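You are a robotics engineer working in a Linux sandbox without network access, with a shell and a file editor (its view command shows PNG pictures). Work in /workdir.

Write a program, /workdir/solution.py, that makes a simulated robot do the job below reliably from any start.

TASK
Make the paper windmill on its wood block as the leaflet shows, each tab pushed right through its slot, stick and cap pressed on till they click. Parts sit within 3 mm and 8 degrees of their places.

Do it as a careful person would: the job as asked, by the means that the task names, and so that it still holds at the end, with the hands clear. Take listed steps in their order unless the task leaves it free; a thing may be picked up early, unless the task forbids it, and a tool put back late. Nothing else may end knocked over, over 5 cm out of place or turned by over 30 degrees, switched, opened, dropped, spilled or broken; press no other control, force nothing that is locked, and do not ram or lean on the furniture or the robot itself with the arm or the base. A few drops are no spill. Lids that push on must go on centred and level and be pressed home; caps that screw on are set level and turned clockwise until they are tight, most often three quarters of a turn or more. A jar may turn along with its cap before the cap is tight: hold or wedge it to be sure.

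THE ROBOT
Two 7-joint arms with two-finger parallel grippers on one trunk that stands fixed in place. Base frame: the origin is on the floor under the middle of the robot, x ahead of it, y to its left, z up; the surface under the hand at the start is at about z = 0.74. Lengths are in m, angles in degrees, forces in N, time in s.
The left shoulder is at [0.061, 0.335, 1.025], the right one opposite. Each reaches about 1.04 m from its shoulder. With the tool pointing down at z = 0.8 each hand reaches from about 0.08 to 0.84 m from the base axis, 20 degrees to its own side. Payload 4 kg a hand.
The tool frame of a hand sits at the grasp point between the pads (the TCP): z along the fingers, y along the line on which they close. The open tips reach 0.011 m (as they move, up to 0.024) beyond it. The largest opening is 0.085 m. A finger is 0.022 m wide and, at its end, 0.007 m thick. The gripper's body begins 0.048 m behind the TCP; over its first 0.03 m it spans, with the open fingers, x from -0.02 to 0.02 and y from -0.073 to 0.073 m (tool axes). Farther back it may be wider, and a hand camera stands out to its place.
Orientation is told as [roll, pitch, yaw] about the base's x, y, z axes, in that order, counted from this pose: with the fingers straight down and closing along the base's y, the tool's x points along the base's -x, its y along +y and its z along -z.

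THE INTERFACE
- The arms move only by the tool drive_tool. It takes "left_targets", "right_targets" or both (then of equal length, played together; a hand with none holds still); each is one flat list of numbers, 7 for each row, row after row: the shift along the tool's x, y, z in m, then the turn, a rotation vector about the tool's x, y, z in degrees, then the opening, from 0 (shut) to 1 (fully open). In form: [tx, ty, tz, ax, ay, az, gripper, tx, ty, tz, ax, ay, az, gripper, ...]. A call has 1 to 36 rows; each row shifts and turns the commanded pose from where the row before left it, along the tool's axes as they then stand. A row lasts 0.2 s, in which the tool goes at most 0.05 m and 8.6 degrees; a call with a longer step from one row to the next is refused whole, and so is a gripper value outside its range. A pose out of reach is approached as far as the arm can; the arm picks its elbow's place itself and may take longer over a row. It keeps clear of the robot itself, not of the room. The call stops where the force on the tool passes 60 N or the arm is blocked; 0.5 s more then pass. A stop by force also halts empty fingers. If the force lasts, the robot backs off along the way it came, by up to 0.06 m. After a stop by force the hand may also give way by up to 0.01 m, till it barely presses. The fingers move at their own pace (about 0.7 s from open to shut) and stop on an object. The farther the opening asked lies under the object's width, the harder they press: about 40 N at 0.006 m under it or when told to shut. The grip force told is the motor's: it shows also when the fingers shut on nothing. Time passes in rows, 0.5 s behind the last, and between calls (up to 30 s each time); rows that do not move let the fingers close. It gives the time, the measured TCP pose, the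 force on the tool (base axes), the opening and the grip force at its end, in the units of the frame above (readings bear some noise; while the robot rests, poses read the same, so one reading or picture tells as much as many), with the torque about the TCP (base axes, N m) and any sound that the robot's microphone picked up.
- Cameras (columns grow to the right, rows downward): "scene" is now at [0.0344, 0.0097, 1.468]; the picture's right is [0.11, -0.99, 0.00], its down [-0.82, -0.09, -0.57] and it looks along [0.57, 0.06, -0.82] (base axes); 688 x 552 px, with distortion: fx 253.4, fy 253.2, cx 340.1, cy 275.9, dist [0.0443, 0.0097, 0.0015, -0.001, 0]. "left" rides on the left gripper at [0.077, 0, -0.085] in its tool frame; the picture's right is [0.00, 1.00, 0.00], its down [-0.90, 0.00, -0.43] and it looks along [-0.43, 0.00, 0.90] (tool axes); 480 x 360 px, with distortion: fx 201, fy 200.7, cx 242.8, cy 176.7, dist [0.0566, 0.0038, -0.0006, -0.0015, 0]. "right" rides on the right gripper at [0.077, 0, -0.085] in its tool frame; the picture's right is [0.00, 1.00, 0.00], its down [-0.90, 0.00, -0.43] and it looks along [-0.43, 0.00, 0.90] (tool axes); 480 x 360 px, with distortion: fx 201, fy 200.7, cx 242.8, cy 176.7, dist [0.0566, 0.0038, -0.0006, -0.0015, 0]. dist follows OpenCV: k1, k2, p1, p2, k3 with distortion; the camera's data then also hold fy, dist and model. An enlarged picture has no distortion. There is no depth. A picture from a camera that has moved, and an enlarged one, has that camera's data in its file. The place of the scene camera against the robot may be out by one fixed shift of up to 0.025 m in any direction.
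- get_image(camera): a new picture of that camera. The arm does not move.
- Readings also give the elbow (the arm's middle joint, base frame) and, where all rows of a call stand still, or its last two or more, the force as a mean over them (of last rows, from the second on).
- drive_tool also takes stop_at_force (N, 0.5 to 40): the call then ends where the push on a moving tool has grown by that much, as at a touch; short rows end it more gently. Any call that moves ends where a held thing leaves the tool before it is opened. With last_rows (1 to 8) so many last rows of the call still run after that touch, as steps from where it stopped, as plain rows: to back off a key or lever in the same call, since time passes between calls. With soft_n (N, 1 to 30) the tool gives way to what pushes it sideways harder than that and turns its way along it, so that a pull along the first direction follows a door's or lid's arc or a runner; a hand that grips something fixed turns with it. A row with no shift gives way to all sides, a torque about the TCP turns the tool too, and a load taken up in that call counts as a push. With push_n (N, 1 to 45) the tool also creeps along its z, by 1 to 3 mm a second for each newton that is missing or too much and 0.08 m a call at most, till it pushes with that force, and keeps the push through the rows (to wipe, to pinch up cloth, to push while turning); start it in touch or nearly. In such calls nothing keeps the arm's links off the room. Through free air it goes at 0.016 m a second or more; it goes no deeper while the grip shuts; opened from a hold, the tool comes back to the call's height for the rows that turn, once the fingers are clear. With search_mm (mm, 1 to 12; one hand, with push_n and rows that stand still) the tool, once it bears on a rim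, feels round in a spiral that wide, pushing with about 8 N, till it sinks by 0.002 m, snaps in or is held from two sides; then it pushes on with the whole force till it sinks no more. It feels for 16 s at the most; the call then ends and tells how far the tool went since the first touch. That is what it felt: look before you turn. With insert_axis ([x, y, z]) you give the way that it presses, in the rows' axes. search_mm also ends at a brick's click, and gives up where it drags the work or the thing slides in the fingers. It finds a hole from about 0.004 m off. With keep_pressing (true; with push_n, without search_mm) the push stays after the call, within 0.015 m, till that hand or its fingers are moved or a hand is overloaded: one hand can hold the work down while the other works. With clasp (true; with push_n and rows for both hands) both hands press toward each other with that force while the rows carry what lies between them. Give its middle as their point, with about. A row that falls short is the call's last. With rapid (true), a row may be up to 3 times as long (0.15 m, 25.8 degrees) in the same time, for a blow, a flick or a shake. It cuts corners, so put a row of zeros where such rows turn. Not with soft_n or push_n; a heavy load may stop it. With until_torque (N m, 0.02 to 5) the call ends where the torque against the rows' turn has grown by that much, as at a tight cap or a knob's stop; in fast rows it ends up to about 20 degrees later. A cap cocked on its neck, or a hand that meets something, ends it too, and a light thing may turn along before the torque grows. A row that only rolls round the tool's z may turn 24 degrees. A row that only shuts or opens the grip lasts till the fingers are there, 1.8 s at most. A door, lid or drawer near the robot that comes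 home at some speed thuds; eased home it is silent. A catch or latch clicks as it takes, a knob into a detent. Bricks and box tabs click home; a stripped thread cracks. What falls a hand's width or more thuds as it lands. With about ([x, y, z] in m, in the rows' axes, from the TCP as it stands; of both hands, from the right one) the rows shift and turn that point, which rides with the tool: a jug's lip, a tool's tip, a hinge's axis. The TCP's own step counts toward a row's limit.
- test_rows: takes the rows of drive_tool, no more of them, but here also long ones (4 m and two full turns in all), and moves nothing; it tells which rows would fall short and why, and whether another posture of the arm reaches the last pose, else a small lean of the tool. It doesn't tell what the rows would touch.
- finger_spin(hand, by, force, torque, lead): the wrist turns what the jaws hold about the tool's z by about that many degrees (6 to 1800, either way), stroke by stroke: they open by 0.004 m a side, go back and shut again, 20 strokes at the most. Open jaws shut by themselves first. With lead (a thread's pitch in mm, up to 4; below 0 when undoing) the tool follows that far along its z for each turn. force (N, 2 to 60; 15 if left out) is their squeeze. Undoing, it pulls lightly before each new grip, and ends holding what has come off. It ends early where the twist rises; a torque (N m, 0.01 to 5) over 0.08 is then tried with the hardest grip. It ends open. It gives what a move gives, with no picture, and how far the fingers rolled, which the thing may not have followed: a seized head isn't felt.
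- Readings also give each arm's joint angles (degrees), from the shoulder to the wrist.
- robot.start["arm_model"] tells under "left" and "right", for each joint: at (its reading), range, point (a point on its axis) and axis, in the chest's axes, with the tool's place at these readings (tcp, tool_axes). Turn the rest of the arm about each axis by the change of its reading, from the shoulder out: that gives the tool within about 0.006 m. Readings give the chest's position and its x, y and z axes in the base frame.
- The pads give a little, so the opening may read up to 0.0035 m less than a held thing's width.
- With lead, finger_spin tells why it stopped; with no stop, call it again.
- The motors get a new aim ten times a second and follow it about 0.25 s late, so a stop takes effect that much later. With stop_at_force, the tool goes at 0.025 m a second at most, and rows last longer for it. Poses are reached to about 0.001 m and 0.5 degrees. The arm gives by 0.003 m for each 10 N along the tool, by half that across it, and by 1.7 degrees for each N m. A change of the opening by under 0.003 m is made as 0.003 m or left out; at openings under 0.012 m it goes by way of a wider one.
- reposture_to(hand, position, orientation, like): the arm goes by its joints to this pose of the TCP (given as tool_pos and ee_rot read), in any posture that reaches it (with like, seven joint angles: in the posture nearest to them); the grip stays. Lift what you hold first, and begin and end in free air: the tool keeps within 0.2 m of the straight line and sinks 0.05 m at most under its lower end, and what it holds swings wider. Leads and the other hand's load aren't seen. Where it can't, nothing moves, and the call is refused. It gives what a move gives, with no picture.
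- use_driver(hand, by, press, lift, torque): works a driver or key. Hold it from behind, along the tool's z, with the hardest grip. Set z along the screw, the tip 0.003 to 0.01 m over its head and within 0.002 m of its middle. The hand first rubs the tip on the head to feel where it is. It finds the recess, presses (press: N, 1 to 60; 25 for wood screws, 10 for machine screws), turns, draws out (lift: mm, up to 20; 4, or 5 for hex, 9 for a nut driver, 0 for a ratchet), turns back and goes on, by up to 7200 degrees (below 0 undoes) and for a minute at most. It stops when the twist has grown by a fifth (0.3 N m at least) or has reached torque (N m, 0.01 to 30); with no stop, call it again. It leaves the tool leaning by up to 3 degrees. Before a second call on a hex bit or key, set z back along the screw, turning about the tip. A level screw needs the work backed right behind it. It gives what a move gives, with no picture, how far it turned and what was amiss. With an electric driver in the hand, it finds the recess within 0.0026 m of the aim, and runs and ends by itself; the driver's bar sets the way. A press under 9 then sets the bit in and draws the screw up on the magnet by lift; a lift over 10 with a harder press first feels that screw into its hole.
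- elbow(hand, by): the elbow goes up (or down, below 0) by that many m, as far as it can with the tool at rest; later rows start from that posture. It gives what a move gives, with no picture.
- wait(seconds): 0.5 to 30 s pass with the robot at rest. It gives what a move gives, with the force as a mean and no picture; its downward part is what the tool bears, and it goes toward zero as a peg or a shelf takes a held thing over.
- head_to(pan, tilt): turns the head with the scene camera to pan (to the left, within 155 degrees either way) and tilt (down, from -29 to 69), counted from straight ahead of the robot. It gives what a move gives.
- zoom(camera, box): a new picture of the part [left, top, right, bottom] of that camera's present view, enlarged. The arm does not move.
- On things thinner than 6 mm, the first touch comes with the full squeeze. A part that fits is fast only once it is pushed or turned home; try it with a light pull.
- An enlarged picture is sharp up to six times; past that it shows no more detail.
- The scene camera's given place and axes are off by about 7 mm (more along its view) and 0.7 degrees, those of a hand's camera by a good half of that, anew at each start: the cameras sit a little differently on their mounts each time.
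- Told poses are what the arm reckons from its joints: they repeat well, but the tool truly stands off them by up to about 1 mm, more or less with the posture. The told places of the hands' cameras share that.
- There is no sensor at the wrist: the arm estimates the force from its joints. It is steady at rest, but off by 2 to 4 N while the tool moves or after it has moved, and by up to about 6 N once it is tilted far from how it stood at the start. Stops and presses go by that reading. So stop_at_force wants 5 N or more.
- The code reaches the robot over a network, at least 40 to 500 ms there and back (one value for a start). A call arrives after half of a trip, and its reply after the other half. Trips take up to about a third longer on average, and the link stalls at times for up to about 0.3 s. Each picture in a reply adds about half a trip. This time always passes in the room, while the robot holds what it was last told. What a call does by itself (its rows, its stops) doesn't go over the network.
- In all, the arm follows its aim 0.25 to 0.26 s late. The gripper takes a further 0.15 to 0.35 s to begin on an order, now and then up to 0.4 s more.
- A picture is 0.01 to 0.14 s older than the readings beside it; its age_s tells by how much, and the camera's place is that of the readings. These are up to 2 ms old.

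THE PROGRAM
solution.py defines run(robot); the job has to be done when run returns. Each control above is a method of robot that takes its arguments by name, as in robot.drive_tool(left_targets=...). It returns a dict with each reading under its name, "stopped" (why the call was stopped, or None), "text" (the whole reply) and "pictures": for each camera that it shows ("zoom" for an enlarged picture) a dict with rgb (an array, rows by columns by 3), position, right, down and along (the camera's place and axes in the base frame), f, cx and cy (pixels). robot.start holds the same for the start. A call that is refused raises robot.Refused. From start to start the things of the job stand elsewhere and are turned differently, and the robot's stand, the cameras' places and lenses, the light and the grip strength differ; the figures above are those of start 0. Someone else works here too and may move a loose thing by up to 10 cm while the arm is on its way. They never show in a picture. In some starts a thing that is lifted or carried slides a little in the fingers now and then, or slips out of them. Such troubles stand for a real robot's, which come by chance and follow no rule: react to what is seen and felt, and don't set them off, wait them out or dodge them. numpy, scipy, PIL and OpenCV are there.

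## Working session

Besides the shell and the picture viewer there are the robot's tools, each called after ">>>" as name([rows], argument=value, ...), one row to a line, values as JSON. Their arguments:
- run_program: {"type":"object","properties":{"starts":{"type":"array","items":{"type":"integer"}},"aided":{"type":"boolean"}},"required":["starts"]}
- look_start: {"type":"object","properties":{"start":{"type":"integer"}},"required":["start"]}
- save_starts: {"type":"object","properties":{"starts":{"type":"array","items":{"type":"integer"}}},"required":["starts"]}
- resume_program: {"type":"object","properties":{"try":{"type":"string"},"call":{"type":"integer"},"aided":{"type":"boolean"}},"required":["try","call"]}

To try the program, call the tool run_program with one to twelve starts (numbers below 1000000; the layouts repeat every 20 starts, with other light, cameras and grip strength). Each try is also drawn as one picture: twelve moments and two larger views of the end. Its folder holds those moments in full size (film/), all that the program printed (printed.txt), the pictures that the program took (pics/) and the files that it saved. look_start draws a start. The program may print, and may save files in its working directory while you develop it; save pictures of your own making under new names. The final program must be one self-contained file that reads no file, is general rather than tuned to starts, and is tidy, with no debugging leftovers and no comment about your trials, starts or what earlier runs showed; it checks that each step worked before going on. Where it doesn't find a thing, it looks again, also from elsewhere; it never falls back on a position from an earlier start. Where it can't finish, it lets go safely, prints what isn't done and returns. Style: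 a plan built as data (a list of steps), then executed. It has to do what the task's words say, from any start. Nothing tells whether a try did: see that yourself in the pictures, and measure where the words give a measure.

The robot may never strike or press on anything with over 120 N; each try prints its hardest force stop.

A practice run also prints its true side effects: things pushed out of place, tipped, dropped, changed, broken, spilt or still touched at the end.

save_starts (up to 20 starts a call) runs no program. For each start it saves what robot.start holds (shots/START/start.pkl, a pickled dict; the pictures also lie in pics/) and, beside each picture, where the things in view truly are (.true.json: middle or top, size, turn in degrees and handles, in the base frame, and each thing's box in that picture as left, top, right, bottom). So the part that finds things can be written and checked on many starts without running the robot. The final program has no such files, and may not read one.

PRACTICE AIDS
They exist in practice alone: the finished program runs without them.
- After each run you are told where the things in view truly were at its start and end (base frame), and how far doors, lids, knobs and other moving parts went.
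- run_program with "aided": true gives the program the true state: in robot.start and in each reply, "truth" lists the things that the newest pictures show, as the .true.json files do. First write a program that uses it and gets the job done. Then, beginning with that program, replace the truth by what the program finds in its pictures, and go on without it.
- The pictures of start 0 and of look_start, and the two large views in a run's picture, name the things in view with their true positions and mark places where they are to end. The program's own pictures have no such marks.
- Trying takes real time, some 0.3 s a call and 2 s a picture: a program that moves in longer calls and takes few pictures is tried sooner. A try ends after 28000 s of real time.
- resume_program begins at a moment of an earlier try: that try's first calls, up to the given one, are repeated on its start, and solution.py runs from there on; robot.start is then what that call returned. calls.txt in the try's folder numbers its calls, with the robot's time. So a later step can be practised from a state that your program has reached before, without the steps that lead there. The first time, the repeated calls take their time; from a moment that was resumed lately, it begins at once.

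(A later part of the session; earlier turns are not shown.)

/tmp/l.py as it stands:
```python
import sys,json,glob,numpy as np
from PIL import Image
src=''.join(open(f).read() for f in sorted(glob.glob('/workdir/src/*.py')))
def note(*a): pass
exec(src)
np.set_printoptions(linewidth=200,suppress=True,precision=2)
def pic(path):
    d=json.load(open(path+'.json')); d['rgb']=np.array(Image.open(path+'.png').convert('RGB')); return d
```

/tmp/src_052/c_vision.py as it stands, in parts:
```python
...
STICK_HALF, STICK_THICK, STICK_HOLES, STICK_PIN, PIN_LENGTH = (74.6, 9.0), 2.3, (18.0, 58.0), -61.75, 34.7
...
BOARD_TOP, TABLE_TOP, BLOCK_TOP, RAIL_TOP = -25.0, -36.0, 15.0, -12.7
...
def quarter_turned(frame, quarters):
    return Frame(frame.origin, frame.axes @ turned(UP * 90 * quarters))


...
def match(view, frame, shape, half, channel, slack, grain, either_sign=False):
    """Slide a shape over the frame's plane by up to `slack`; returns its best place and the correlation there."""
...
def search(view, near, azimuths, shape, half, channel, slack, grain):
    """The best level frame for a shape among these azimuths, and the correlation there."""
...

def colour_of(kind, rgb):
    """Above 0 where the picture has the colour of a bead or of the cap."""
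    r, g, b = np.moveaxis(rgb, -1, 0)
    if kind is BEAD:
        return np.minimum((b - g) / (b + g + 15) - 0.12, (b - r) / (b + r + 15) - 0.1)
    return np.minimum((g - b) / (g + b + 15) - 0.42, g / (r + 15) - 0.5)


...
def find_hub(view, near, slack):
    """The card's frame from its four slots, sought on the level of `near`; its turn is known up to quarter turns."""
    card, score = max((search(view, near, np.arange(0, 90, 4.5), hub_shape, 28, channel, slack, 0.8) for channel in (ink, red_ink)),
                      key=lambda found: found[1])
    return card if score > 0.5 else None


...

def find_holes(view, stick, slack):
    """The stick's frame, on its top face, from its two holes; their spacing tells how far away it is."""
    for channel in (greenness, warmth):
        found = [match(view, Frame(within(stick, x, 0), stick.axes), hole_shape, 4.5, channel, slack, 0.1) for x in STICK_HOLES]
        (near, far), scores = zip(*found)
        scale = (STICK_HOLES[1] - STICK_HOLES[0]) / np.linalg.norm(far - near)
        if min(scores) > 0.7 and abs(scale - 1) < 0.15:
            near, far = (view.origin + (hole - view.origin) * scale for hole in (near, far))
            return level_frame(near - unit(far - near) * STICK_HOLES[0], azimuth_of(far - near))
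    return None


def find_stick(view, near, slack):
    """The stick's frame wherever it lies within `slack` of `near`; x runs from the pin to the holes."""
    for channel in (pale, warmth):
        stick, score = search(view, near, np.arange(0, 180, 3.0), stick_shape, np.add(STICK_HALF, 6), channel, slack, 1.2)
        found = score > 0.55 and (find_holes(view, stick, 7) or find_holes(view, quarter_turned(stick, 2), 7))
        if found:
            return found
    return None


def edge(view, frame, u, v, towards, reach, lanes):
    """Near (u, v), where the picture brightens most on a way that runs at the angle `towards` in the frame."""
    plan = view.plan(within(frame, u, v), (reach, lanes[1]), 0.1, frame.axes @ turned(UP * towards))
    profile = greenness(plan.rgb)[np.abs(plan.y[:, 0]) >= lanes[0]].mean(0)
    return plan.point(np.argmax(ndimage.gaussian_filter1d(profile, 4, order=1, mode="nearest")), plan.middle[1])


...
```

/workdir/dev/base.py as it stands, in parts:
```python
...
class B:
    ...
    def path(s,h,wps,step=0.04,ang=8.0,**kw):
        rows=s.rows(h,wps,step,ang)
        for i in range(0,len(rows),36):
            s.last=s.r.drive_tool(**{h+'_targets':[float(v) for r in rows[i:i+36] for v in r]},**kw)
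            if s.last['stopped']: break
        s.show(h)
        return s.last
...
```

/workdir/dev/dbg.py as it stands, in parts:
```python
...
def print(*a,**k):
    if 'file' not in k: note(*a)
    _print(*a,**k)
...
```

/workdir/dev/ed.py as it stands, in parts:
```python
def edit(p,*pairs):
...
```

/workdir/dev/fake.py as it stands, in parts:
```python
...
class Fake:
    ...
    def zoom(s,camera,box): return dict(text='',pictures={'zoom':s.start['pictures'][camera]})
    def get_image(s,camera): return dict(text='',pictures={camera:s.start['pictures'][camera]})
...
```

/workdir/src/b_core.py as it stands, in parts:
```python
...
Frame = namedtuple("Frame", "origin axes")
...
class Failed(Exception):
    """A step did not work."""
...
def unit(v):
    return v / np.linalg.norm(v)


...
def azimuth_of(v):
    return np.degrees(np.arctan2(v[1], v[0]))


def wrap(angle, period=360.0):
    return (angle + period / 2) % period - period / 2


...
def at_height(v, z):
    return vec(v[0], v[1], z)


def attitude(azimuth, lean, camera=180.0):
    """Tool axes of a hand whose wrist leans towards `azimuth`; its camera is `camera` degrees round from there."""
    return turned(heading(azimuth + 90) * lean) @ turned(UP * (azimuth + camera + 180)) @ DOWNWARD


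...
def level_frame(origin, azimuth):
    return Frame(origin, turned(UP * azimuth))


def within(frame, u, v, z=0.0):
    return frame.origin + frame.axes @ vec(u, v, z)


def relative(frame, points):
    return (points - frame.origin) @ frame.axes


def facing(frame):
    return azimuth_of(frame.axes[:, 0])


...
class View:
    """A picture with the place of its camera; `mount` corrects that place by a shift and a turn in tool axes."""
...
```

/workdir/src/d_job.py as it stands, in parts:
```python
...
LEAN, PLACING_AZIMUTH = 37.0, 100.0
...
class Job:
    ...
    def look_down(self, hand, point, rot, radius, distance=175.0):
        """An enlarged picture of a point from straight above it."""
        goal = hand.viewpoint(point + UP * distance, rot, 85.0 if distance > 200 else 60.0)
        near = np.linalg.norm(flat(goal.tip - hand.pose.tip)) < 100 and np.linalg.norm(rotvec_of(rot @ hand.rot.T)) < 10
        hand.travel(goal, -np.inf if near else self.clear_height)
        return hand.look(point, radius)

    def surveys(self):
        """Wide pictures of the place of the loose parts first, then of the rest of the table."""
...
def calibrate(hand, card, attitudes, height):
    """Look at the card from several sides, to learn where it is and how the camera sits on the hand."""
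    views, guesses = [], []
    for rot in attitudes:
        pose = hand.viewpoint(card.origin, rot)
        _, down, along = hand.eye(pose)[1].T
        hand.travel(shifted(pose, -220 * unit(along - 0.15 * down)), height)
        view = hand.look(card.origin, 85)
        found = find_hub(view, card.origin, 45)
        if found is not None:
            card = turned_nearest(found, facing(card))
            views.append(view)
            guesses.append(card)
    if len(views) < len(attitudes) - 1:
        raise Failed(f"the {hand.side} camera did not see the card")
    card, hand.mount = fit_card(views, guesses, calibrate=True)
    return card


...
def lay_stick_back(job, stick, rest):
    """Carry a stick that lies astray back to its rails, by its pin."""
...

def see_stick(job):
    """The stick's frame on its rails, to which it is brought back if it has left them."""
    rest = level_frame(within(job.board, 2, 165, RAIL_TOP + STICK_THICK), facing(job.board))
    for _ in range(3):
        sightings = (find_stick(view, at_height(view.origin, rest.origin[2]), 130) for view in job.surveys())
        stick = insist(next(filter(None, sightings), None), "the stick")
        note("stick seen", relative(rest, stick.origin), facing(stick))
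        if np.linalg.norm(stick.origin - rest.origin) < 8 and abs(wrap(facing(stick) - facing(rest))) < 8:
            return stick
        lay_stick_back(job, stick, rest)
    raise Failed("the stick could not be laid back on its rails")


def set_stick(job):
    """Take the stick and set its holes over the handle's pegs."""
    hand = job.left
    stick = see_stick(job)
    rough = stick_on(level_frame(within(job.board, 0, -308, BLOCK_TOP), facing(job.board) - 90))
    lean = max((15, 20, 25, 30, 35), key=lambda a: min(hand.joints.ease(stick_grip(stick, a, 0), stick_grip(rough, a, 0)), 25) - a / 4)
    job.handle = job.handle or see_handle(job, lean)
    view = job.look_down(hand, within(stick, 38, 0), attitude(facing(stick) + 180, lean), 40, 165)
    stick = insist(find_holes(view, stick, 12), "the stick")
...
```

View /tmp/m.png

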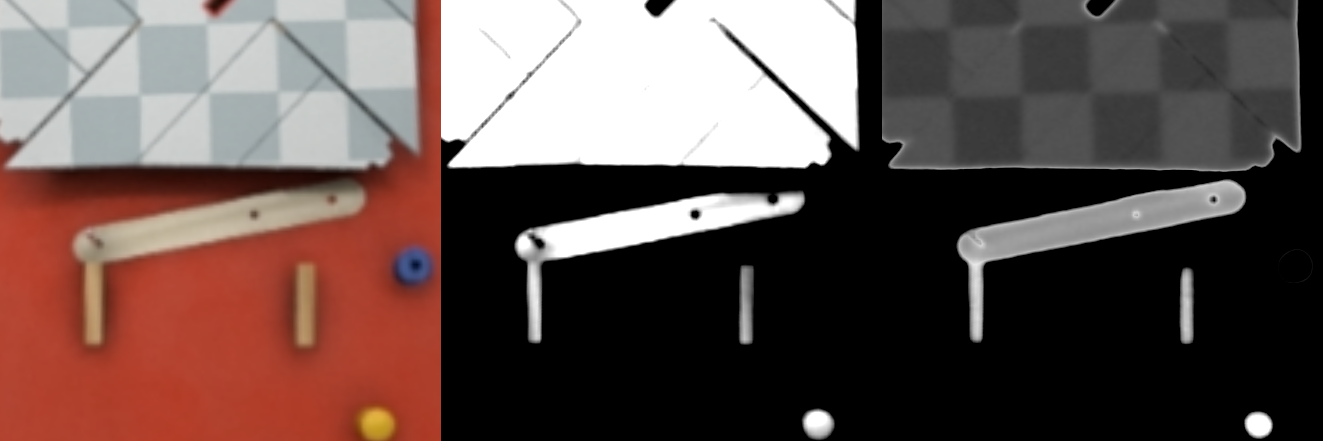

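```bash
cd /workdir && python3 - <<'E'
import sys; sys.path.insert(0,'dev')
from ed import edit
edit('src/d_job.py',('found = find_hub(view, card.origin, 45)','found = find_hub(view, card.origin, 80)'),
(('def see_stick(job):','def set_stick(job):'),'''def sight_stick(job, top):
    """The stick's frame wherever it lies at about that height; x runs from the pin to the holes."""
    for view in job.surveys():
        for outline in stick_outlines(view, at_height(view.origin, top), 130):
            stick = find_holes(view, outline, 7) or find_holes(view, quarter_turned(outline, 2), 7)
            if stick is None:
                close = job.look_down(job.left, outline.origin, attitude(PLACING_AZIMUTH, 25), 85, 240)
                stick = find_holes(close, outline, 7) or find_holes(close, quarter_turned(outline, 2), 7)
            if stick is not None:
                return stick
    raise Failed("the stick was not found")


def see_stick(job):
    """The stick's frame on its rails, to which it is brought back if it has left them."""
    rest = level_frame(within(job.board, 2, 165, RAIL_TOP + STICK_THICK), facing(job.board))
    for _ in range(3):
        stick = sight_stick(job, rest.origin[2])
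        note("stick seen", relative(rest, stick.origin), facing(stick))
        if np.linalg.norm(stick.origin - rest.origin) < 8 and abs(wrap(facing(stick) - facing(rest))) < 8:
            return stick
        lay_stick_back(job, stick, rest)
    raise Failed("the stick could not be laid back on its rails")


'''))
edit('src/c_vision.py',
('''def colour_of(kind, rgb):''','''def unshaded(rgb):
    """Greenness against that of the surroundings, so that small dark spots show and shadows do not."""
    return rgb[..., 1] / (ndimage.grey_closing(rgb[..., 1], size=71) + 1)


def colour_of(kind, rgb):'''),
('for channel in (greenness, warmth):\n        found','for channel in (greenness, unshaded, warmth):\n        found'),
(('def find_stick(view, near, slack):','def edge(view'),'''def stick_outlines(view, near, slack):
    """Frames, known up to a half turn, of what looks like the stick within `slack` of `near`."""
    for channel in (warmth, pale):
        stick, score = search(view, near, np.arange(0, 180, 3.0), stick_shape, np.add(STICK_HALF, 6), channel, slack, 1.2)
        if score > 0.55:
            yield stick


'''))
E
sed -i 's/for outline in stick_outlines/for rough in stick_outlines/; s/find_holes(view, outline, 7) or find_holes(view, quarter_turned(outline, 2), 7)/find_holes(view, rough, 7) or find_holes(view, quarter_turned(rough, 2), 7)/; s/job.left, outline.origin/job.left, rough.origin/; s/find_holes(close, outline, 7) or find_holes(close, quarter_turned(outline, 2), 7)/find_holes(close, rough, 7) or find_holes(close, quarter_turned(rough, 2), 7)/' src/d_job.py
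cat > /tmp/t.py <<'E'
exec(open('/tmp/l.py').read())
d='runs/052_start102/pics/'
for n in '017 035 037 040 046'.split():
    v=View(pic(d+n+'_left')); near=at_height(v.origin,776+RAIL_TOP+STICK_THICK)
    for s in stick_outlines(v,near,130):
        print(n,s.origin,round(facing(s)))
        for q in (0,2):
            st=quarter_turned(s,q)
            f=[match(v, Frame(within(st, x, 0), st.axes), hole_shape, 4.5, unshaded, 7, 0.1) for x in STICK_HOLES]
            print('     ',q,[round(float(a[1]),2) for a in f],round(np.linalg.norm(f[0][0]-f[1][0]),1),find_holes(v,st,7) is not None)
E
python3 /tmp/t.py; for s in 103 106 113; do grep -n -i "stop\|force" runs/052_start$s/calls.txt | head -3; done
```

```text
017 [476.2  278.85 765.6 ] 0
      0 [0.86, 0.87] 41.1 True
      2 [0.53, 0.0] 44.4 False
017 [478.18 278.08 765.6 ] 0
      0 [0.86, 0.87] 41.1 True
      2 [0.0, 0.0] 40.0 False
035 [481.27 236.93 765.6 ] 169
      0 [0.59, 0.7] 47.7 False
      2 [0.88, 0.88] 40.0 True
035 [480.82 237.43 765.6 ] 170
      0 [0.59, 0.7] 47.7 False
      2 [0.88, 0.88] 40.0 True
037 [482.68 236.36 765.6 ] 169
      0 [0.58, 0.52] 35.9 False
      2 [0.87, 0.87] 39.9 True
037 [482.1  236.65 765.6 ] 170
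      0 [0.58, 0.55] 47.4 False
      2 [0.87, 0.87] 39.9 True
040 [349.6 104.4 765.6] 91
      0 [0.63, 0.0] 33.5 False
      2 [0.64, 0.68] 44.0 False
040 [349.6 121.2 765.6] 91
      0 [0.57, 0.72] 35.0 False
      2 [0.61, 0.47] 45.0 False
046 [480.46 237.99 765.6 ] 169
      0 [0.59, 0.78] 44.5 False
      2 [0.86, 0.89] 40.0 True
046 [479.93 238.81 765.6 ] 170
      0 [0.59, 0.78] 44.5 False
      2 [0.86, 0.89] 39.9 True
```

```bash
cd /workdir && python3 - <<'E'
import sys; sys.path.insert(0,'dev')
from ed import edit
edit('src/c_vision.py',
(('def find_holes(view, stick, slack):','def stick_outlines'),'''def find_holes(view, guess, slack, either_way=False):
    """The stick's frame, on its top face, from its two holes; their spacing tells how far away it is."""
    guesses = [guess, quarter_turned(guess, 2)] if either_way else [guess]
    for (channel, least), stick in product(((greenness, 0.7), (unshaded, 0.78), (warmth, 0.7)), guesses):
        found = [match(view, Frame(within(stick, x, 0), stick.axes), hole_shape, 4.5, channel, slack, 0.1) for x in STICK_HOLES]
        (near, far), scores = zip(*found)
        scale = (STICK_HOLES[1] - STICK_HOLES[0]) / np.linalg.norm(far - near)
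        if min(scores) > least and abs(scale - 1) < 0.15:
            near, far = (view.origin + (hole - view.origin) * scale for hole in (near, far))
            return level_frame(near - unit(far - near) * STICK_HOLES[0], azimuth_of(far - near))
    return None


'''))
edit('src/d_job.py',
(('            stick = find_holes(view, rough, 7) or','            if stick is not None:\n                return stick'),'''            stick = find_holes(view, rough, 7, either_way=True)
            if stick is None:
                close = job.look_down(job.left, rough.origin, attitude(PLACING_AZIMUTH, 25), 85, 240)
                stick = find_holes(close, rough, 7, either_way=True)
'''))
E
sed -n '/^def sight_stick/,/^def see_stick/p' src/d_job.py; dev/mk.sh dev/t1.py - 0 15
```

```text
def sight_stick(job, top):
    """The stick's frame wherever it lies at about that height; x runs from the pin to the holes."""
    for view in job.surveys():
        for rough in stick_outlines(view, at_height(view.origin, top), 130):
            stick = find_holes(view, rough, 7, either_way=True)
            if stick is None:
                close = job.look_down(job.left, rough.origin, attitude(PLACING_AZIMUTH, 25), 85, 240)
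                stick = find_holes(close, rough, 7, either_way=True)
            if stick is not None:
                return stick
    raise Failed("the stick was not found")


def see_stick(job):
```

>>> run_program(starts=[102,103,106,108,113], aided=true)

```text
start 102: the program ran to its end; ended at 487 s after 242 calls; force stops 0; side effects: pw wheel is still touched; picture: runs/053_start102/film.png
truly, at the start (base frame, m): hub bead middle [0.635, 0.386, 0.757], turned 134.0 degrees; hub bead middle [0.579, 0.26, 0.757], turned 127.0 degrees; windmill card middle [0.475, 0.115, 0.776], turned -45.0 degrees; pinned stick middle [0.477, 0.28, 0.781], turned 0.0 degrees; pin cap middle [0.56, 0.339, 0.76], turned 87.0 degrees; windmill card fourth tip middle [0.421, 0.029, 0.776], turned to -0.0 degrees (shut 149.0, open 0.0); windmill card fourth vane middle [0.461, 0.043, 0.776], turned to -0.0 degrees (shut 80.0, open 0.0); paper windmill board middle [0.475, -0.005, 0.765], turned -90.0 degrees; windmill card third vane middle [0.403, 0.129, 0.776], turned to -0.0 degrees (shut 80.0, open 0.0); windmill card third tip middle [0.389, 0.169, 0.776], turned to -0.0 degrees (shut 149.0, open 0.0); windmill card first tip middle [0.561, 0.061, 0.776], turned to -0.0 degrees (shut 149.0, open 0.0); windmill card first vane middle [0.547, 0.101, 0.776], turned to -0.0 degrees (shut 80.0, open 0.0); windmill card second tip middle [0.529, 0.201, 0.776], turned to -0.0 degrees (shut 149.0, open 0.0); windmill card second vane middle [0.489, 0.187, 0.776], turned to -0.0 degrees (shut 80.0, open 0.0); bamboo handle middle [0.475, -0.298, 0.791], turned -90.0 degrees
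truly, at the end (base frame, m): hub bead middle [0.477, -0.126, 0.798], turned -113.0 degrees; hub bead middle [0.579, 0.26, 0.757], turned 127.0 degrees; windmill card middle [0.478, -0.126, 0.805], turned 22.0 degrees; pinned stick middle [0.476, -0.188, 0.809], turned -91.0 degrees; pin cap middle [0.56, 0.339, 0.76], turned 87.0 degrees; windmill card second tip middle [0.443, -0.1, 0.825], turned to 147.3 degrees (shut 149.0, open 0.0); windmill card first tip middle [0.503, -0.091, 0.825], turned to 146.6 degrees (shut 149.0, open 0.0); windmill card third tip middle [0.453, -0.16, 0.827], turned to 146.3 degrees (shut 149.0, open 0.0); windmill card fourth tip middle [0.512, -0.15, 0.826], turned to 146.2 degrees (shut 149.0, open 0.0); windmill card second vane middle [0.423, -0.098, 0.821], turned to 81.7 degrees (shut 80.0, open 0.0); windmill card first vane middle [0.505, -0.071, 0.82], turned to 83.5 degrees (shut 80.0, open 0.0); windmill card third vane middle [0.45, -0.18, 0.823], turned to 84.2 degrees (shut 80.0, open 0.0); windmill card fourth vane middle [0.532, -0.153, 0.823], turned to 84.6 degrees (shut 80.0, open 0.0); paper windmill board middle [0.475, -0.005, 0.765], turned -90.0 degrees; bamboo handle middle [0.475, -0.299, 0.791], turned -90.0 degrees; paper windmill leaflet middle [0.853, -0.068, 0.873], turned -88.0 degrees
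truly, parts that move: windmill card fourth tip turns from 149 (shut) to 0 (open) degrees: -0 at the start, -0.6 to 154.9 on the way, 146.2 at the end; windmill card fourth vane turns from 80 (shut) to 0 (open) degrees: -0 at the start, -0.4 to 93.1 on the way, 84.6 at the end; windmill card third vane turns from 80 (shut) to 0 (open) degrees: -0 at the start, -0.1 to 96.8 on the way, 84.2 at the end; windmill card third tip turns from 149 (shut) to 0 (open) degrees: -0 at the start, -0 to 154.2 on the way, 146.3 at the end; windmill card first tip turns from 149 (shut) to 0 (open) degrees: -0 at the start, -0 to 154.7 on the way, 146.6 at the end; windmill card first vane turns from 80 (shut) to 0 (open) degrees: -0 at the start, -0 to 95.7 on the way, 83.5 at the end; windmill card second tip turns from 149 (shut) to 0 (open) degrees: -0 at the start, -0 to 154 on the way, 147.3 at the end; windmill card second vane turns from 80 (shut) to 0 (open) degrees: -0 at the start, -0 to 96.5 on the way, 81.7 at the end
FINISHED

start 103: the program ran to its end; ended at 547 s after 264 calls; force stops 0; side effects: pw wheel is still touched; picture: runs/053_start103/film.png
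truly, at the start (base frame, m): hub bead middle [0.641, 0.412, 0.757], turned 18.0 degrees; hub bead middle [0.532, 0.241, 0.757], turned -145.0 degrees; windmill card middle [0.525, 0.115, 0.776], turned -45.0 degrees; pinned stick middle [0.527, 0.28, 0.781], turned 0.0 degrees; pin cap middle [0.644, 0.316, 0.76], turned 110.0 degrees; windmill card fourth tip middle [0.471, 0.029, 0.776], turned to -0.0 degrees (shut 149.0, open 0.0); windmill card fourth vane middle [0.511, 0.043, 0.776], turned to -0.0 degrees (shut 80.0, open 0.0); windmill card third vane middle [0.453, 0.129, 0.776], turned to -0.0 degrees (shut 80.0, open 0.0); windmill card second tip middle [0.579, 0.201, 0.776], turned to -0.0 degrees (shut 149.0, open 0.0); paper windmill board middle [0.525, -0.005, 0.765], turned -90.0 degrees; windmill card second vane middle [0.539, 0.187, 0.776], turned to -0.0 degrees (shut 80.0, open 0.0); windmill card third tip middle [0.439, 0.169, 0.776], turned to -0.0 degrees (shut 149.0, open 0.0); windmill card first tip middle [0.611, 0.061, 0.776], turned to -0.0 degrees (shut 149.0, open 0.0); windmill card first vane middle [0.597, 0.101, 0.776], turned to -0.0 degrees (shut 80.0, open 0.0); bamboo handle middle [0.525, -0.298, 0.791], turned -90.0 degrees
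truly, at the end (base frame, m): hub bead middle [0.526, -0.126, 0.798], turned 159.0 degrees; hub bead middle [0.532, 0.241, 0.757], turned -145.0 degrees; windmill card middle [0.526, -0.126, 0.805], turned 25.0 degrees; pinned stick middle [0.526, -0.187, 0.809], turned -90.0 degrees; pin cap middle [0.644, 0.316, 0.76], turned 110.0 degrees; windmill card second tip middle [0.491, -0.103, 0.826], turned to 146.6 degrees (shut 149.0, open 0.0); windmill card first tip middle [0.549, -0.09, 0.825], turned to 147.1 degrees (shut 149.0, open 0.0); windmill card fourth tip middle [0.562, -0.148, 0.826], turned to 146.2 degrees (shut 149.0, open 0.0); windmill card third tip middle [0.503, -0.162, 0.827], turned to 146.9 degrees (shut 149.0, open 0.0); windmill card first vane middle [0.551, -0.069, 0.821], turned to 82.1 degrees (shut 80.0, open 0.0); windmill card second vane middle [0.47, -0.102, 0.822], turned to 83.5 degrees (shut 80.0, open 0.0); windmill card fourth vane middle [0.583, -0.15, 0.822], turned to 84.6 degrees (shut 80.0, open 0.0); windmill card third vane middle [0.502, -0.182, 0.823], turned to 82.6 degrees (shut 80.0, open 0.0); paper windmill board middle [0.525, -0.005, 0.765], turned -90.0 degrees; bamboo handle middle [0.525, -0.299, 0.791], turned -90.0 degrees; paper windmill leaflet middle [0.885, -0.107, 0.873], turned -78.0 degrees
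truly, parts that move: windmill card fourth tip turns from 149 (shut) to 0 (open) degrees: -0 at the start, -0.8 to 155.1 on the way, 146.2 at the end; windmill card fourth vane turns from 80 (shut) to 0 (open) degrees: -0 at the start, -0.5 to 89.7 on the way, 84.6 at the end; windmill card third vane turns from 80 (shut) to 0 (open) degrees: -0 at the start, -0 to 93 on the way, 82.6 at the end; windmill card second tip turns from 149 (shut) to 0 (open) degrees: -0 at the start, -0 to 154.7 on the way, 146.6 at the end; windmill card second vane turns from 80 (shut) to 0 (open) degrees: -0 at the start, -0 to 89.1 on the way, 83.5 at the end; windmill card third tip turns from 149 (shut) to 0 (open) degrees: -0 at the start, -0 to 155 on the way, 146.9 at the end; windmill card first tip turns from 149 (shut) to 0 (open) degrees: -0 at the start, -0 to 155.3 on the way, 147.1 at the end; windmill card first vane turns from 80 (shut) to 0 (open) degrees: -0 at the start, -0 to 90.8 on the way, 82.1 at the end
FINISHED

start 106: the program ran to its end; ended at 597 s after 255 calls; force stops 0; side effects: pw wheel is still touched; picture: runs/053_start106/film.png
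truly, at the start (base frame, m): hub bead middle [0.5, 0.129, 0.757], turned -145.0 degrees; hub bead middle [0.546, 0.309, 0.757], turned 146.0 degrees; windmill card middle [0.525, 0.015, 0.776], turned -45.0 degrees; pinned stick middle [0.527, 0.18, 0.781], turned 0.0 degrees; pin cap middle [0.624, 0.265, 0.76], turned 149.0 degrees; windmill card fourth tip middle [0.471, -0.071, 0.776], turned to -0.0 degrees (shut 149.0, open 0.0); windmill card fourth vane middle [0.511, -0.057, 0.776], turned to -0.0 degrees (shut 80.0, open 0.0); paper windmill board middle [0.525, -0.105, 0.765], turned -90.0 degrees; windmill card third vane middle [0.453, 0.029, 0.776], turned to -0.0 degrees (shut 80.0, open 0.0); windmill card first tip middle [0.611, -0.039, 0.776], turned to -0.0 degrees (shut 149.0, open 0.0); windmill card third tip middle [0.439, 0.069, 0.776], turned to -0.0 degrees (shut 149.0, open 0.0); windmill card first vane middle [0.597, 0.001, 0.776], turned to -0.0 degrees (shut 80.0, open 0.0); windmill card second vane middle [0.539, 0.087, 0.776], turned to -0.0 degrees (shut 80.0, open 0.0); windmill card second tip middle [0.579, 0.101, 0.776], turned to -0.0 degrees (shut 149.0, open 0.0); bamboo handle middle [0.525, -0.398, 0.791], turned -90.0 degrees
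truly, at the end (base frame, m): hub bead middle [0.5, 0.129, 0.757], turned -145.0 degrees; hub bead middle [0.527, -0.226, 0.798], turned -125.0 degrees; windmill card middle [0.527, -0.226, 0.805], turned 23.0 degrees; pinned stick middle [0.526, -0.288, 0.809], turned -90.0 degrees; pin cap middle [0.624, 0.265, 0.76], turned 149.0 degrees; windmill card second tip middle [0.492, -0.202, 0.826], turned to 146.6 degrees (shut 149.0, open 0.0); windmill card first tip middle [0.552, -0.191, 0.826], turned to 147.1 degrees (shut 149.0, open 0.0); windmill card third tip middle [0.503, -0.261, 0.826], turned to 146.3 degrees (shut 149.0, open 0.0); windmill card fourth tip middle [0.562, -0.25, 0.826], turned to 146.2 degrees (shut 149.0, open 0.0); windmill card second vane middle [0.472, -0.2, 0.822], turned to 83.6 degrees (shut 80.0, open 0.0); windmill card first vane middle [0.554, -0.171, 0.822], turned to 82.1 degrees (shut 80.0, open 0.0); windmill card third vane middle [0.501, -0.282, 0.822], turned to 84.2 degrees (shut 80.0, open 0.0); windmill card fourth vane middle [0.582, -0.253, 0.822], turned to 84.5 degrees (shut 80.0, open 0.0); paper windmill board middle [0.525, -0.105, 0.765], turned -90.0 degrees; bamboo handle middle [0.525, -0.399, 0.791], turned -90.0 degrees; paper windmill leaflet middle [0.885, -0.114, 0.873], turned -82.0 degrees
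truly, parts that move: windmill card fourth tip turns from 149 (shut) to 0 (open) degrees: -0 at the start, -0.4 to 154.7 on the way, 146.2 at the end; windmill card fourth vane turns from 80 (shut) to 0 (open) degrees: -0 at the start, -0 to 92.6 on the way, 84.5 at the end; windmill card third vane turns from 80 (shut) to 0 (open) degrees: -0 at the start, -0.1 to 92.1 on the way, 84.2 at the end; windmill card first tip turns from 149 (shut) to 0 (open) degrees: -0 at the start, -0 to 155.1 on the way, 147.1 at the end; windmill card third tip turns from 149 (shut) to 0 (open) degrees: -0 at the start, -0 to 154.3 on the way, 146.3 at the end; windmill card first vane turns from 80 (shut) to 0 (open) degrees: -0 at the start, -0 to 90.2 on the way, 82.1 at the end; windmill card second vane turns from 80 (shut) to 0 (open) degrees: -0 at the start, -0 to 91.7 on the way, 83.6 at the end; windmill card second tip turns from 149 (shut) to 0 (open) degrees: -0 at the start, -0 to 154.3 on the way, 146.6 at the end
FINISHED

start 108: the program ran to its end; ended at 562 s after 272 calls; force stops 0; side effects: pw wheel is still touched; picture: runs/053_start108/film.png
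truly, at the start (base frame, m): hub bead middle [0.427, 0.401, 0.757], turned -6.0 degrees; hub bead middle [0.408, 0.307, 0.757], turned -61.0 degrees; windmill card middle [0.525, 0.115, 0.776], turned -45.0 degrees; pinned stick middle [0.527, 0.28, 0.781], turned 0.0 degrees; pin cap middle [0.677, 0.389, 0.76], turned -134.0 degrees; windmill card fourth tip middle [0.471, 0.029, 0.776], turned to -0.0 degrees (shut 149.0, open 0.0); windmill card fourth vane middle [0.511, 0.043, 0.776], turned to -0.0 degrees (shut 80.0, open 0.0); windmill card third vane middle [0.453, 0.129, 0.776], turned to -0.0 degrees (shut 80.0, open 0.0); windmill card second vane middle [0.539, 0.187, 0.776], turned to -0.0 degrees (shut 80.0, open 0.0); windmill card second tip middle [0.579, 0.201, 0.776], turned to -0.0 degrees (shut 149.0, open 0.0); windmill card third tip middle [0.439, 0.169, 0.776], turned to -0.0 degrees (shut 149.0, open 0.0); paper windmill board middle [0.525, -0.005, 0.765], turned -90.0 degrees; windmill card first tip middle [0.611, 0.061, 0.776], turned to -0.0 degrees (shut 149.0, open 0.0); windmill card first vane middle [0.597, 0.101, 0.776], turned to -0.0 degrees (shut 80.0, open 0.0); bamboo handle middle [0.525, -0.298, 0.791], turned -90.0 degrees
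truly, at the end (base frame, m): hub bead middle [0.526, -0.126, 0.799], turned 8.0 degrees; hub bead middle [0.408, 0.307, 0.757], turned -61.0 degrees; windmill card middle [0.526, -0.125, 0.805], turned 24.0 degrees; pinned stick middle [0.526, -0.187, 0.809], turned -90.0 degrees; pin cap middle [0.677, 0.389, 0.76], turned -134.0 degrees; windmill card second tip middle [0.491, -0.102, 0.825], turned to 146.5 degrees (shut 149.0, open 0.0); windmill card first tip middle [0.55, -0.089, 0.826], turned to 147.6 degrees (shut 149.0, open 0.0); windmill card third tip middle [0.503, -0.16, 0.827], turned to 146.7 degrees (shut 149.0, open 0.0); windmill card fourth tip middle [0.561, -0.148, 0.827], turned to 146.6 degrees (shut 149.0, open 0.0); windmill card first vane middle [0.552, -0.069, 0.821], turned to 80.9 degrees (shut 80.0, open 0.0); windmill card second vane middle [0.47, -0.1, 0.821], turned to 83.7 degrees (shut 80.0, open 0.0); windmill card fourth vane middle [0.582, -0.15, 0.823], turned to 84.1 degrees (shut 80.0, open 0.0); windmill card third vane middle [0.501, -0.181, 0.823], turned to 83.2 degrees (shut 80.0, open 0.0); paper windmill board middle [0.525, -0.005, 0.765], turned -90.0 degrees; bamboo handle middle [0.525, -0.299, 0.791], turned -90.0 degrees; paper windmill leaflet middle [0.861, -0.032, 0.873], turned -92.0 degrees
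truly, parts that move: windmill card fourth tip turns from 149 (shut) to 0 (open) degrees: -0 at the start, -0.4 to 154.5 on the way, 146.6 at the end; windmill card fourth vane turns from 80 (shut) to 0 (open) degrees: -0 at the start, -0 to 86.2 on the way, 84.1 at the end; windmill card third vane turns from 80 (shut) to 0 (open) degrees: -0 at the start, -0.2 to 91.5 on the way, 83.2 at the end; windmill card second vane turns from 80 (shut) to 0 (open) degrees: -0 at the start, -0.1 to 87.6 on the way, 83.7 at the end; windmill card second tip turns from 149 (shut) to 0 (open) degrees: -0 at the start, -0 to 154.8 on the way, 146.5 at the end; windmill card third tip turns from 149 (shut) to 0 (open) degrees: -0 at the start, -0 to 154.8 on the way, 146.7 at the end; windmill card first tip turns from 149 (shut) to 0 (open) degrees: -0 at the start, -0 to 155.5 on the way, 147.6 at the end; windmill card first vane turns from 80 (shut) to 0 (open) degrees: -0 at the start, -0 to 89.8 on the way, 80.9 at the end
FINISHED

start 113: the program ran to its end; ended at 512 s after 261 calls; force stops 0; side effects: pw stick is still touched; pw wheel is still touched; picture: runs/053_start113/film.png
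truly, at the start (base frame, m): hub bead middle [0.454, 0.387, 0.757], turned 140.0 degrees; hub bead middle [0.719, 0.405, 0.757], turned -89.0 degrees; windmill card middle [0.575, 0.115, 0.776], turned -45.0 degrees; pinned stick middle [0.577, 0.28, 0.781], turned 0.0 degrees; pin cap middle [0.686, 0.336, 0.76], turned -21.0 degrees; windmill card fourth tip middle [0.521, 0.029, 0.776], turned to -0.0 degrees (shut 149.0, open 0.0); windmill card fourth vane middle [0.561, 0.043, 0.776], turned to -0.0 degrees (shut 80.0, open 0.0); windmill card third vane middle [0.503, 0.129, 0.776], turned to -0.0 degrees (shut 80.0, open 0.0); windmill card third tip middle [0.489, 0.169, 0.776], turned to -0.0 degrees (shut 149.0, open 0.0); windmill card second vane middle [0.589, 0.187, 0.776], turned to -0.0 degrees (shut 80.0, open 0.0); windmill card second tip middle [0.629, 0.202, 0.776], turned to -0.0 degrees (shut 149.0, open 0.0); paper windmill board middle [0.575, -0.005, 0.765], turned -90.0 degrees
truly, at the end (base frame, m): hub bead middle [0.454, 0.387, 0.757], turned 140.0 degrees; hub bead middle [0.577, -0.126, 0.799], turned 128.0 degrees; windmill card middle [0.577, -0.126, 0.806], turned 22.0 degrees; pinned stick middle [0.576, -0.187, 0.809], turned -90.0 degrees; pin cap middle [0.686, 0.336, 0.76], turned -21.0 degrees; windmill card first tip middle [0.602, -0.091, 0.826], turned to 146.6 degrees (shut 149.0, open 0.0); windmill card second tip middle [0.543, -0.101, 0.827], turned to 146.9 degrees (shut 149.0, open 0.0); windmill card fourth tip middle [0.612, -0.151, 0.826], turned to 147.4 degrees (shut 149.0, open 0.0); windmill card third tip middle [0.553, -0.16, 0.827], turned to 146.9 degrees (shut 149.0, open 0.0); windmill card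 first vane middle [0.605, -0.071, 0.822], turned to 83.5 degrees (shut 80.0, open 0.0); windmill card second vane middle [0.523, -0.098, 0.823], turned to 82.7 degrees (shut 80.0, open 0.0); windmill card fourth vane middle [0.633, -0.153, 0.822], turned to 83.2 degrees (shut 80.0, open 0.0); windmill card third vane middle [0.55, -0.181, 0.823], turned to 82.8 degrees (shut 80.0, open 0.0); paper windmill board middle [0.575, -0.005, 0.765], turned -90.0 degrees; bamboo handle middle [0.575, -0.298, 0.791], turned -90.0 degrees; paper windmill leaflet middle [0.915, -0.087, 0.873], turned -77.0 degrees
truly, parts that move: windmill card fourth tip turns from 149 (shut) to 0 (open) degrees: -0 at the start, -0.7 to 154.6 on the way, 147.4 at the end; windmill card fourth vane turns from 80 (shut) to 0 (open) degrees: -0 at the start, -0.2 to 95.9 on the way, 83.2 at the end; windmill card third vane turns from 80 (shut) to 0 (open) degrees: -0 at the start, -0.2 to 92.3 on the way, 82.8 at the end; windmill card third tip turns from 149 (shut) to 0 (open) degrees: -0 at the start, -0 to 154.7 on the way, 146.9 at the end; windmill card second vane turns from 80 (shut) to 0 (open) degrees: -0 at the start, -0 to 94.2 on the way, 82.7 at the end; windmill card second tip turns from 149 (shut) to 0 (open) degrees: -0 at the start, -0 to 154.7 on the way, 146.9 at the end; windmill card first vane turns from 80 (shut) to 0 (open) degrees: -0 at the start, -0 to 93.2 on the way, 83.5 at the end; windmill card first tip turns from 149 (shut) to 0 (open) degrees: -0 at the start, -0 to 154.8 on the way, 146.6 at the end
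   call 24 stopped in row 1 (left hand): the held thing left the tool; the commanded pose is now the 
Trying to set the stick on the handle's pegs: the left hand was stopped on its way: stopped in row 1 (left hand): the held thing left the tool; the commanded pose is now the measured one.
FINISHED
```

```bash
cd /workdir; for s in 103 113 106; do echo == $s; awk '$1>=112 && $1<=275 {printf "%s:%s%s ", $1, $2, substr($4,1,1)} END{print ""}' runs/052_start$s/calls.txt | cut -c1-1900; done; grep -h "clamp\|level\|   at\|seat\|seen\|saved" runs/053_start103/notes.txt | sed -n 12,70p | cut -c1-170
```

```text
== 103
112:206.4d 113:206.6z 114:209.7d 115:211.4d 116:213.7d 117:213.8z 118:216.8d 119:221.3d 120:222.7d 121:224.8d 122:228.8d 123:231.1d 124:232.6d 125:232.7z 126:235.8d 127:240.1d 128:243.0d 129:244.0d 130:245.1d 131:246.2d 132:249.0d 133:251.0d 134:252.4d 135:255.9d 136:257.8d 137:259.5d 138:259.7z 139:262.7d 140:264.4d 141:266.6d 142:266.8z 143:269.7d 144:271.5d 145:279.4d 146:280.7d 147:284.5d 148:284.7z 149:288.0d 150:289.7d 151:291.9d 152:293.3d 153:293.4z 154:296.2d 155:300.7d 156:302.9d 157:305.1d 158:308.4d 159:310.6d 160:312.4d 161:312.5z 162:315.6d 163:319.9d 164:323.0d 165:324.5d 166:325.6d 167:326.6d 168:329.4d 169:331.4d 170:332.9d 171:335.4d 172:336.7d 173:339.0d 174:340.9d 175:343.1d 176:344.6d 177:344.8z 178:348.0d 179:349.8d 180:352.1d 181:352.3z 182:355.0d 183:356.4d 184:359.9d 185:361.8d 186:363.5d 187:363.7z 188:366.9d 189:368.6d 190:370.9d 191:371.1z 192:374.2d 193:375.3d 194:383.0d 195:384.2d 196:388.0d 197:388.2z 198:391.5d 199:393.1d 200:395.4d 201:396.7d 202:396.9z 203:399.8d 204:404.3d 205:405.7d 206:407.8d 207:411.1d 208:413.5d 209:415.0d 210:415.2z 211:418.2d 212:422.5d 213:425.4d 214:426.4d 215:427.5d 216:430.1d 217:432.1d 218:433.6d 219:437.1d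 220:438.9d 221:440.8d 222:441.0z 223:444.2d 224:446.1d 225:448.4d 226:448.5z 227:451.6d 228:452.8d 229:460.5d 230:461.8d 231:465.6d 232:465.7z 233:469.1d 234:470.9d 235:473.3d 236:473.4z 237:476.3d 238:480.8d 239:482.2d 240:484.3d 241:487.6d 242:489.8d 243:491.4d 244:491.6z 245:494.4d 246:498.7d 247:501.2d 248:502.2d 249:503.3d 250:504.4d 251:505.4d 252:506.5d 253:507.6d 254:510.4d 255:511.3d 256:513.6d 257:515.4d 258:517.7d 259:519.7d 260:519.9z 261:523.2d 262:525.1d 263:527.3d 264:527.5z 265:530.2d 266:534.5d 267:537.6d 268:538.6d 269:539.7d 270:540.8d 271:543.6d 272:545.5d 273:547.0d 274:550.5d 275:552.3d 
== 113
112:196.7z 113:199.6d 114:201.4d 115:203.6d 116:203.7z 117:206.3d 118:211.4d 119:212.8d 120:214.8d 121:218.1d 122:220.3d 123:221.8d 124:221.9z 125:224.9d 126:229.2d 127:231.9d 128:233.7d 129:235.4d 130:238.0d 131:239.9d 132:241.3d 133:244.7d 134:246.5d 135:248.1d 136:248.2z 137:251.3d 138:252.9d 139:255.1d 140:255.2z 141:257.7d 142:258.9d 143:266.5d 144:267.6d 145:272.1d 146:272.2z 147:275.2d 148:276.8d 149:278.9d 150:279.0z 151:281.7d 152:286.1d 153:287.5d 154:289.5d 155:293.4d 156:295.8d 157:297.3d 158:297.3z 159:300.4d 160:304.6d 161:307.6d 162:308.6d 163:309.6d 164:312.2d 165:314.1d 166:315.5d 167:318.5d 168:319.6d 169:321.8d 170:323.6d 171:325.8d 172:327.2d 173:327.3z 174:330.4d 175:331.9d 176:334.1d 177:334.2z 178:336.6d 179:337.9d 180:341.3d 181:343.1d 182:344.8d 183:344.9z 184:347.8d 185:349.2d 186:352.8d 187:354.8d 188:356.5d 189:356.5z 190:359.6d 191:361.2d 192:363.4d 193:363.4z 194:366.3d 195:368.0d 196:375.6d 197:377.0d 198:380.7d 199:380.8z 200:383.9d 201:385.5d 202:387.7d 203:388.9d 204:389.0z 205:391.8d 206:396.2d 207:397.6d 208:399.6d 209:402.8d 210:405.0d 211:406.5d 212:406.5z 213:409.8d 214:414.0d 215:416.9d 216:417.9d 217:419.7d 218:422.3d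 219:424.1d 220:425.5d 221:428.9d 222:430.9d 223:432.6d 224:432.7z 225:435.0d 226:436.4d 227:440.0d 228:442.0d 229:443.6d 230:443.7z 231:446.6d 232:448.2d 233:450.4d 234:450.4z 235:454.0d 236:454.9d 237:462.6d 238:463.7d 239:467.5d 240:467.5z 241:470.6d 242:472.4d 243:474.6d 244:474.6z 245:477.6d 246:482.0d 247:483.4d 248:485.3d 249:488.5d 250:490.7d 251:492.9d 252:493.0z 253:496.0d 254:500.2d 255:503.2d 256:504.1d 257:505.1d 258:508.1d 259:509.9d 260:511.3d 261:514.7d 262:516.5d 263:518.2d 264:518.3z 265:521.4d 266:522.4d 267:524.6d 268:524.7z 269:527.1d 270:528.5d 271:532.1d 272:533.8d 273:535.5d 274:535.6z 275:538.7d 
== 106
112:240.6d 113:242.0d 114:247.3d 115:247.7z 116:251.4d 117:253.3d 118:256.4d 119:256.8z 120:260.8d 121:265.5d 122:267.1d 123:269.5d 124:273.1d 125:275.6d 126:277.4d 127:277.8z 128:281.3d 129:285.8d 130:289.1d 131:290.4d 132:294.2d 133:296.4d 134:298.1d 135:301.8d 136:304.2d 137:306.3d 138:306.8z 139:310.2d 140:312.1d 141:314.6d 142:314.9z 143:317.9d 144:319.7d 145:323.6d 146:325.8d 147:327.8d 148:328.2z 149:331.8d 150:333.7d 151:336.2d 152:336.6z 153:340.5d 154:341.8d 155:349.9d 156:351.5d 157:355.5d 158:355.9z 159:359.4d 160:361.4d 161:363.9d 162:364.2z 163:367.4d 164:372.1d 165:373.9d 166:376.2d 167:379.7d 168:382.2d 169:383.9d 170:384.4z 171:387.9d 172:392.4d 173:395.5d 174:396.8d 175:398.9d 176:402.0d 177:404.2d 178:406.0d 179:409.8d 180:411.9d 181:413.9d 182:414.5z 183:417.3d 184:419.0d 185:422.9d 186:425.0d 187:427.7d 188:428.1z 189:431.7d 190:433.8d 191:436.3d 192:436.7z 193:439.8d 194:441.1d 195:448.9d 196:450.4d 197:454.5d 198:454.9z 199:458.4d 200:460.5d 201:463.0d 202:464.5d 203:464.9z 204:468.1d 205:472.9d 206:474.6d 207:476.9d 208:480.5d 209:483.1d 210:484.8d 211:485.3z 212:488.9d 213:493.4d 214:496.7d 215:497.9d 216:500.0d 217:502.9d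 218:505.1d 219:506.8d 220:510.6d 221:512.9d 222:514.8d 223:515.2z 224:518.3d 225:520.1d 226:524.0d 227:526.1d 228:528.1d 229:528.5z 230:531.9d 231:534.0d 232:536.5d 233:536.9z 234:540.7d 235:542.0d 236:550.2d 237:551.6d 238:555.6d 239:556.0z 240:559.6d 241:561.5d 242:564.0d 243:564.4z 244:567.6d 245:572.3d 246:574.0d 247:576.3d 248:579.8d 249:582.5d 250:584.3d 251:584.6z 252:588.2d 253:592.6d 254:595.8d 255:597.1d 256:598.4d 257:601.2d 258:603.5d 259:605.1d 260:609.1d 261:610.6d 262:613.2d 263:615.3d 264:617.7d 265:619.5d 266:619.9z 267:623.4d 268:625.3d 269:627.9d 270:628.4z 271:631.0d 272:632.8d 273:636.5d 274:638.6d 275:640.6d 
#86 == saved s10 t 158.8
#98 == saved s11 t 181.4
#102 clamp [ 0.56  0.48 -1.58] [-2.8  1.9 10.5] 9.2 [ 53.  46.  28.  93. -71.  38. -91.] 0.24
#113 clamp [ 1.25 -0.57 -2.05] [-3.2  2.6 21.9] 9.2 [ 44.  45.  17. 102. -96.  34. -59.] 0.19
#132 seat 40.0 83.7 147.0 tilt 1 F 12.1 clicks 2 L [-4.1, 4.2, 22.3]
#132    at [45.56 22.76 31.58] [10.    1.49  6.7 ] [-4.1  4.2 22.3]
#135 seen 84.5 83.7 147.0 tilt 2 F 0.8 clicks 2 L [-2.5, 3.0, 22.0]
#135 == saved s12 t 262.1
#138 clamp [ 0.88  0.09 -1.79] [-1.1  1.3 10.3] 9.2 [ 52.  46.  26.  92. -68.  37. -93.] 0.24
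#148 clamp [ 2.22 -2.18 -1.82] [-2.1  2.6 22.2] 9.2 [ 42.  45.  14. 102. -96.  32. -59.] 0.18
#167 seat 40.0 78.1 151.4 tilt 2 F 13.2 clicks 3 L [-3.3, 3.7, 21.3]
#167    at [45.51 24.65 32.88] [10.69  1.01  7.6 ] [-3.3  3.7 21.3]
#170 seen 77.5 78.1 151.4 tilt 1 F 1.4 clicks 3 L [-1.4, 0.8, 19.4]
#173 seat 38.0 84.7 146.1 tilt 2 F 12.8 clicks 3 L [-2.7, 3.5, 20.5]
#173    at [43.18 23.86 31.85] [9.23 0.65 8.8 ] [-2.7  3.5 20.5]
#176 seen 84.0 84.6 146.2 tilt 1 F 2.1 clicks 3 L [-0.7, 1.1, 19.8]
#176 == saved s13 t 353.3
#179 clamp [ 0.38  0.49 -1.38] [-3.3  1.8  9.4] 9.2 [ 50.  46.  24.  93. -68.  35. -92.] 0.23
#189 clamp [ 1.3  -0.88 -2.1 ] [-1.3  2.6 22.2] 9.2 [ 40.  45.  11. 102. -94.  30. -59.] 0.17
#208 seat 40.0 78.3 151.3 tilt 1 F 11.7 clicks 4 L [-3.3, 4.4, 23.8]
#208    at [46.45 23.03 32.78] [9.7  0.93 6.4 ] [-3.3  4.4 23.8]
#211 seen 77.0 78.3 151.3 tilt 1 F 1.7 clicks 4 L [-0.9, 1.8, 21.7]
#214 seat 38.0 83.1 147.5 tilt 1 F 11.6 clicks 4 L [-3.4, 3.6, 23.2]
#214    at [44.1  23.23 32.24] [9.67 0.89 6.4 ] [-3.4  3.6 23.2]
#217 seen 83.5 83.3 147.2 tilt 1 F 1.2 clicks 4 L [-0.5, 0.6, 21.8]
#217 == saved s14 t 443.5
#220 clamp [ 0.25  0.1  -1.42] [-0.6 -0.5  9.4] 9.2 [ 50.  46.  22.  93. -66.  34. -94.] 0.23
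#230 clamp [ 1.71 -1.08 -1.85] [-2.5  2.8 22.9] 9.2 [ 38.  45.   8. 102. -94.  29. -59.] 0.16
#249 seat 40.0 79.8 150.2 tilt 1 F 10.5 clicks 5 L [-1.9, 2.7, 20.8]
#249    at [46.66 23.34 32.08] [8.88 1.07 5.5 ] [-1.9  2.7 20.8]
#252 seen 80.0 80.1 149.8 tilt 1 F 2.2 clicks 5 L [-0.5, 2.0, 22.0]
#255 seat 38.0 80.4 149.7 tilt 7 F 9.1 clicks 5 L [-3.0, 3.7, 22.2]
#255    at [44.22 23.71 30.02] [8.17 1.7  3.6 ] [-3.   3.7 22.2]
#258 seen 79.5 80.5 149.6 tilt 1 F 0.9 clicks 5 L [-1.1, 0.9, 22.0]
#261 seat 36.0 85.0 146.0 tilt 3 F 13.8 clicks 5 L [-4.2, 4.7, 23.1]
#261    at [42.87 23.12 31.75] [10.82  1.35  8.5 ] [-4.2  4.7 23.1]
#264 seen 85.0 84.6 146.2 tilt 1 F 1.2 clicks 5 L [-1.1, 0.8, 20.8]
#264 == saved s15 t 546.4
```

```bash
cd /workdir && cat > solution.py <<'E'
import numpy as np
def run(robot):
    s=robot.start
    print(s['text'][:1500])
    r=robot.get_image(camera='left'); r=robot.get_image(camera='right'); r=robot.zoom(camera='scene',box=[340,230,480,335])
    print([(t['name'][14:],t.get('now'),t.get('tilt')) for t in r.get('truth',[]) if 'card' in t['name']])
E
sed -n 165,174p runs/052_start103/calls.txt
```

```text
165 324.5 s drive_tool
166 325.6 s drive_tool
167 326.6 s drive_tool
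168 329.4 s drive_tool
169 331.4 s drive_tool
170 332.9 s drive_tool
171 335.4 s drive_tool
172 336.7 s drive_tool
173 339.0 s drive_tool
174 340.9 s drive_tool
```

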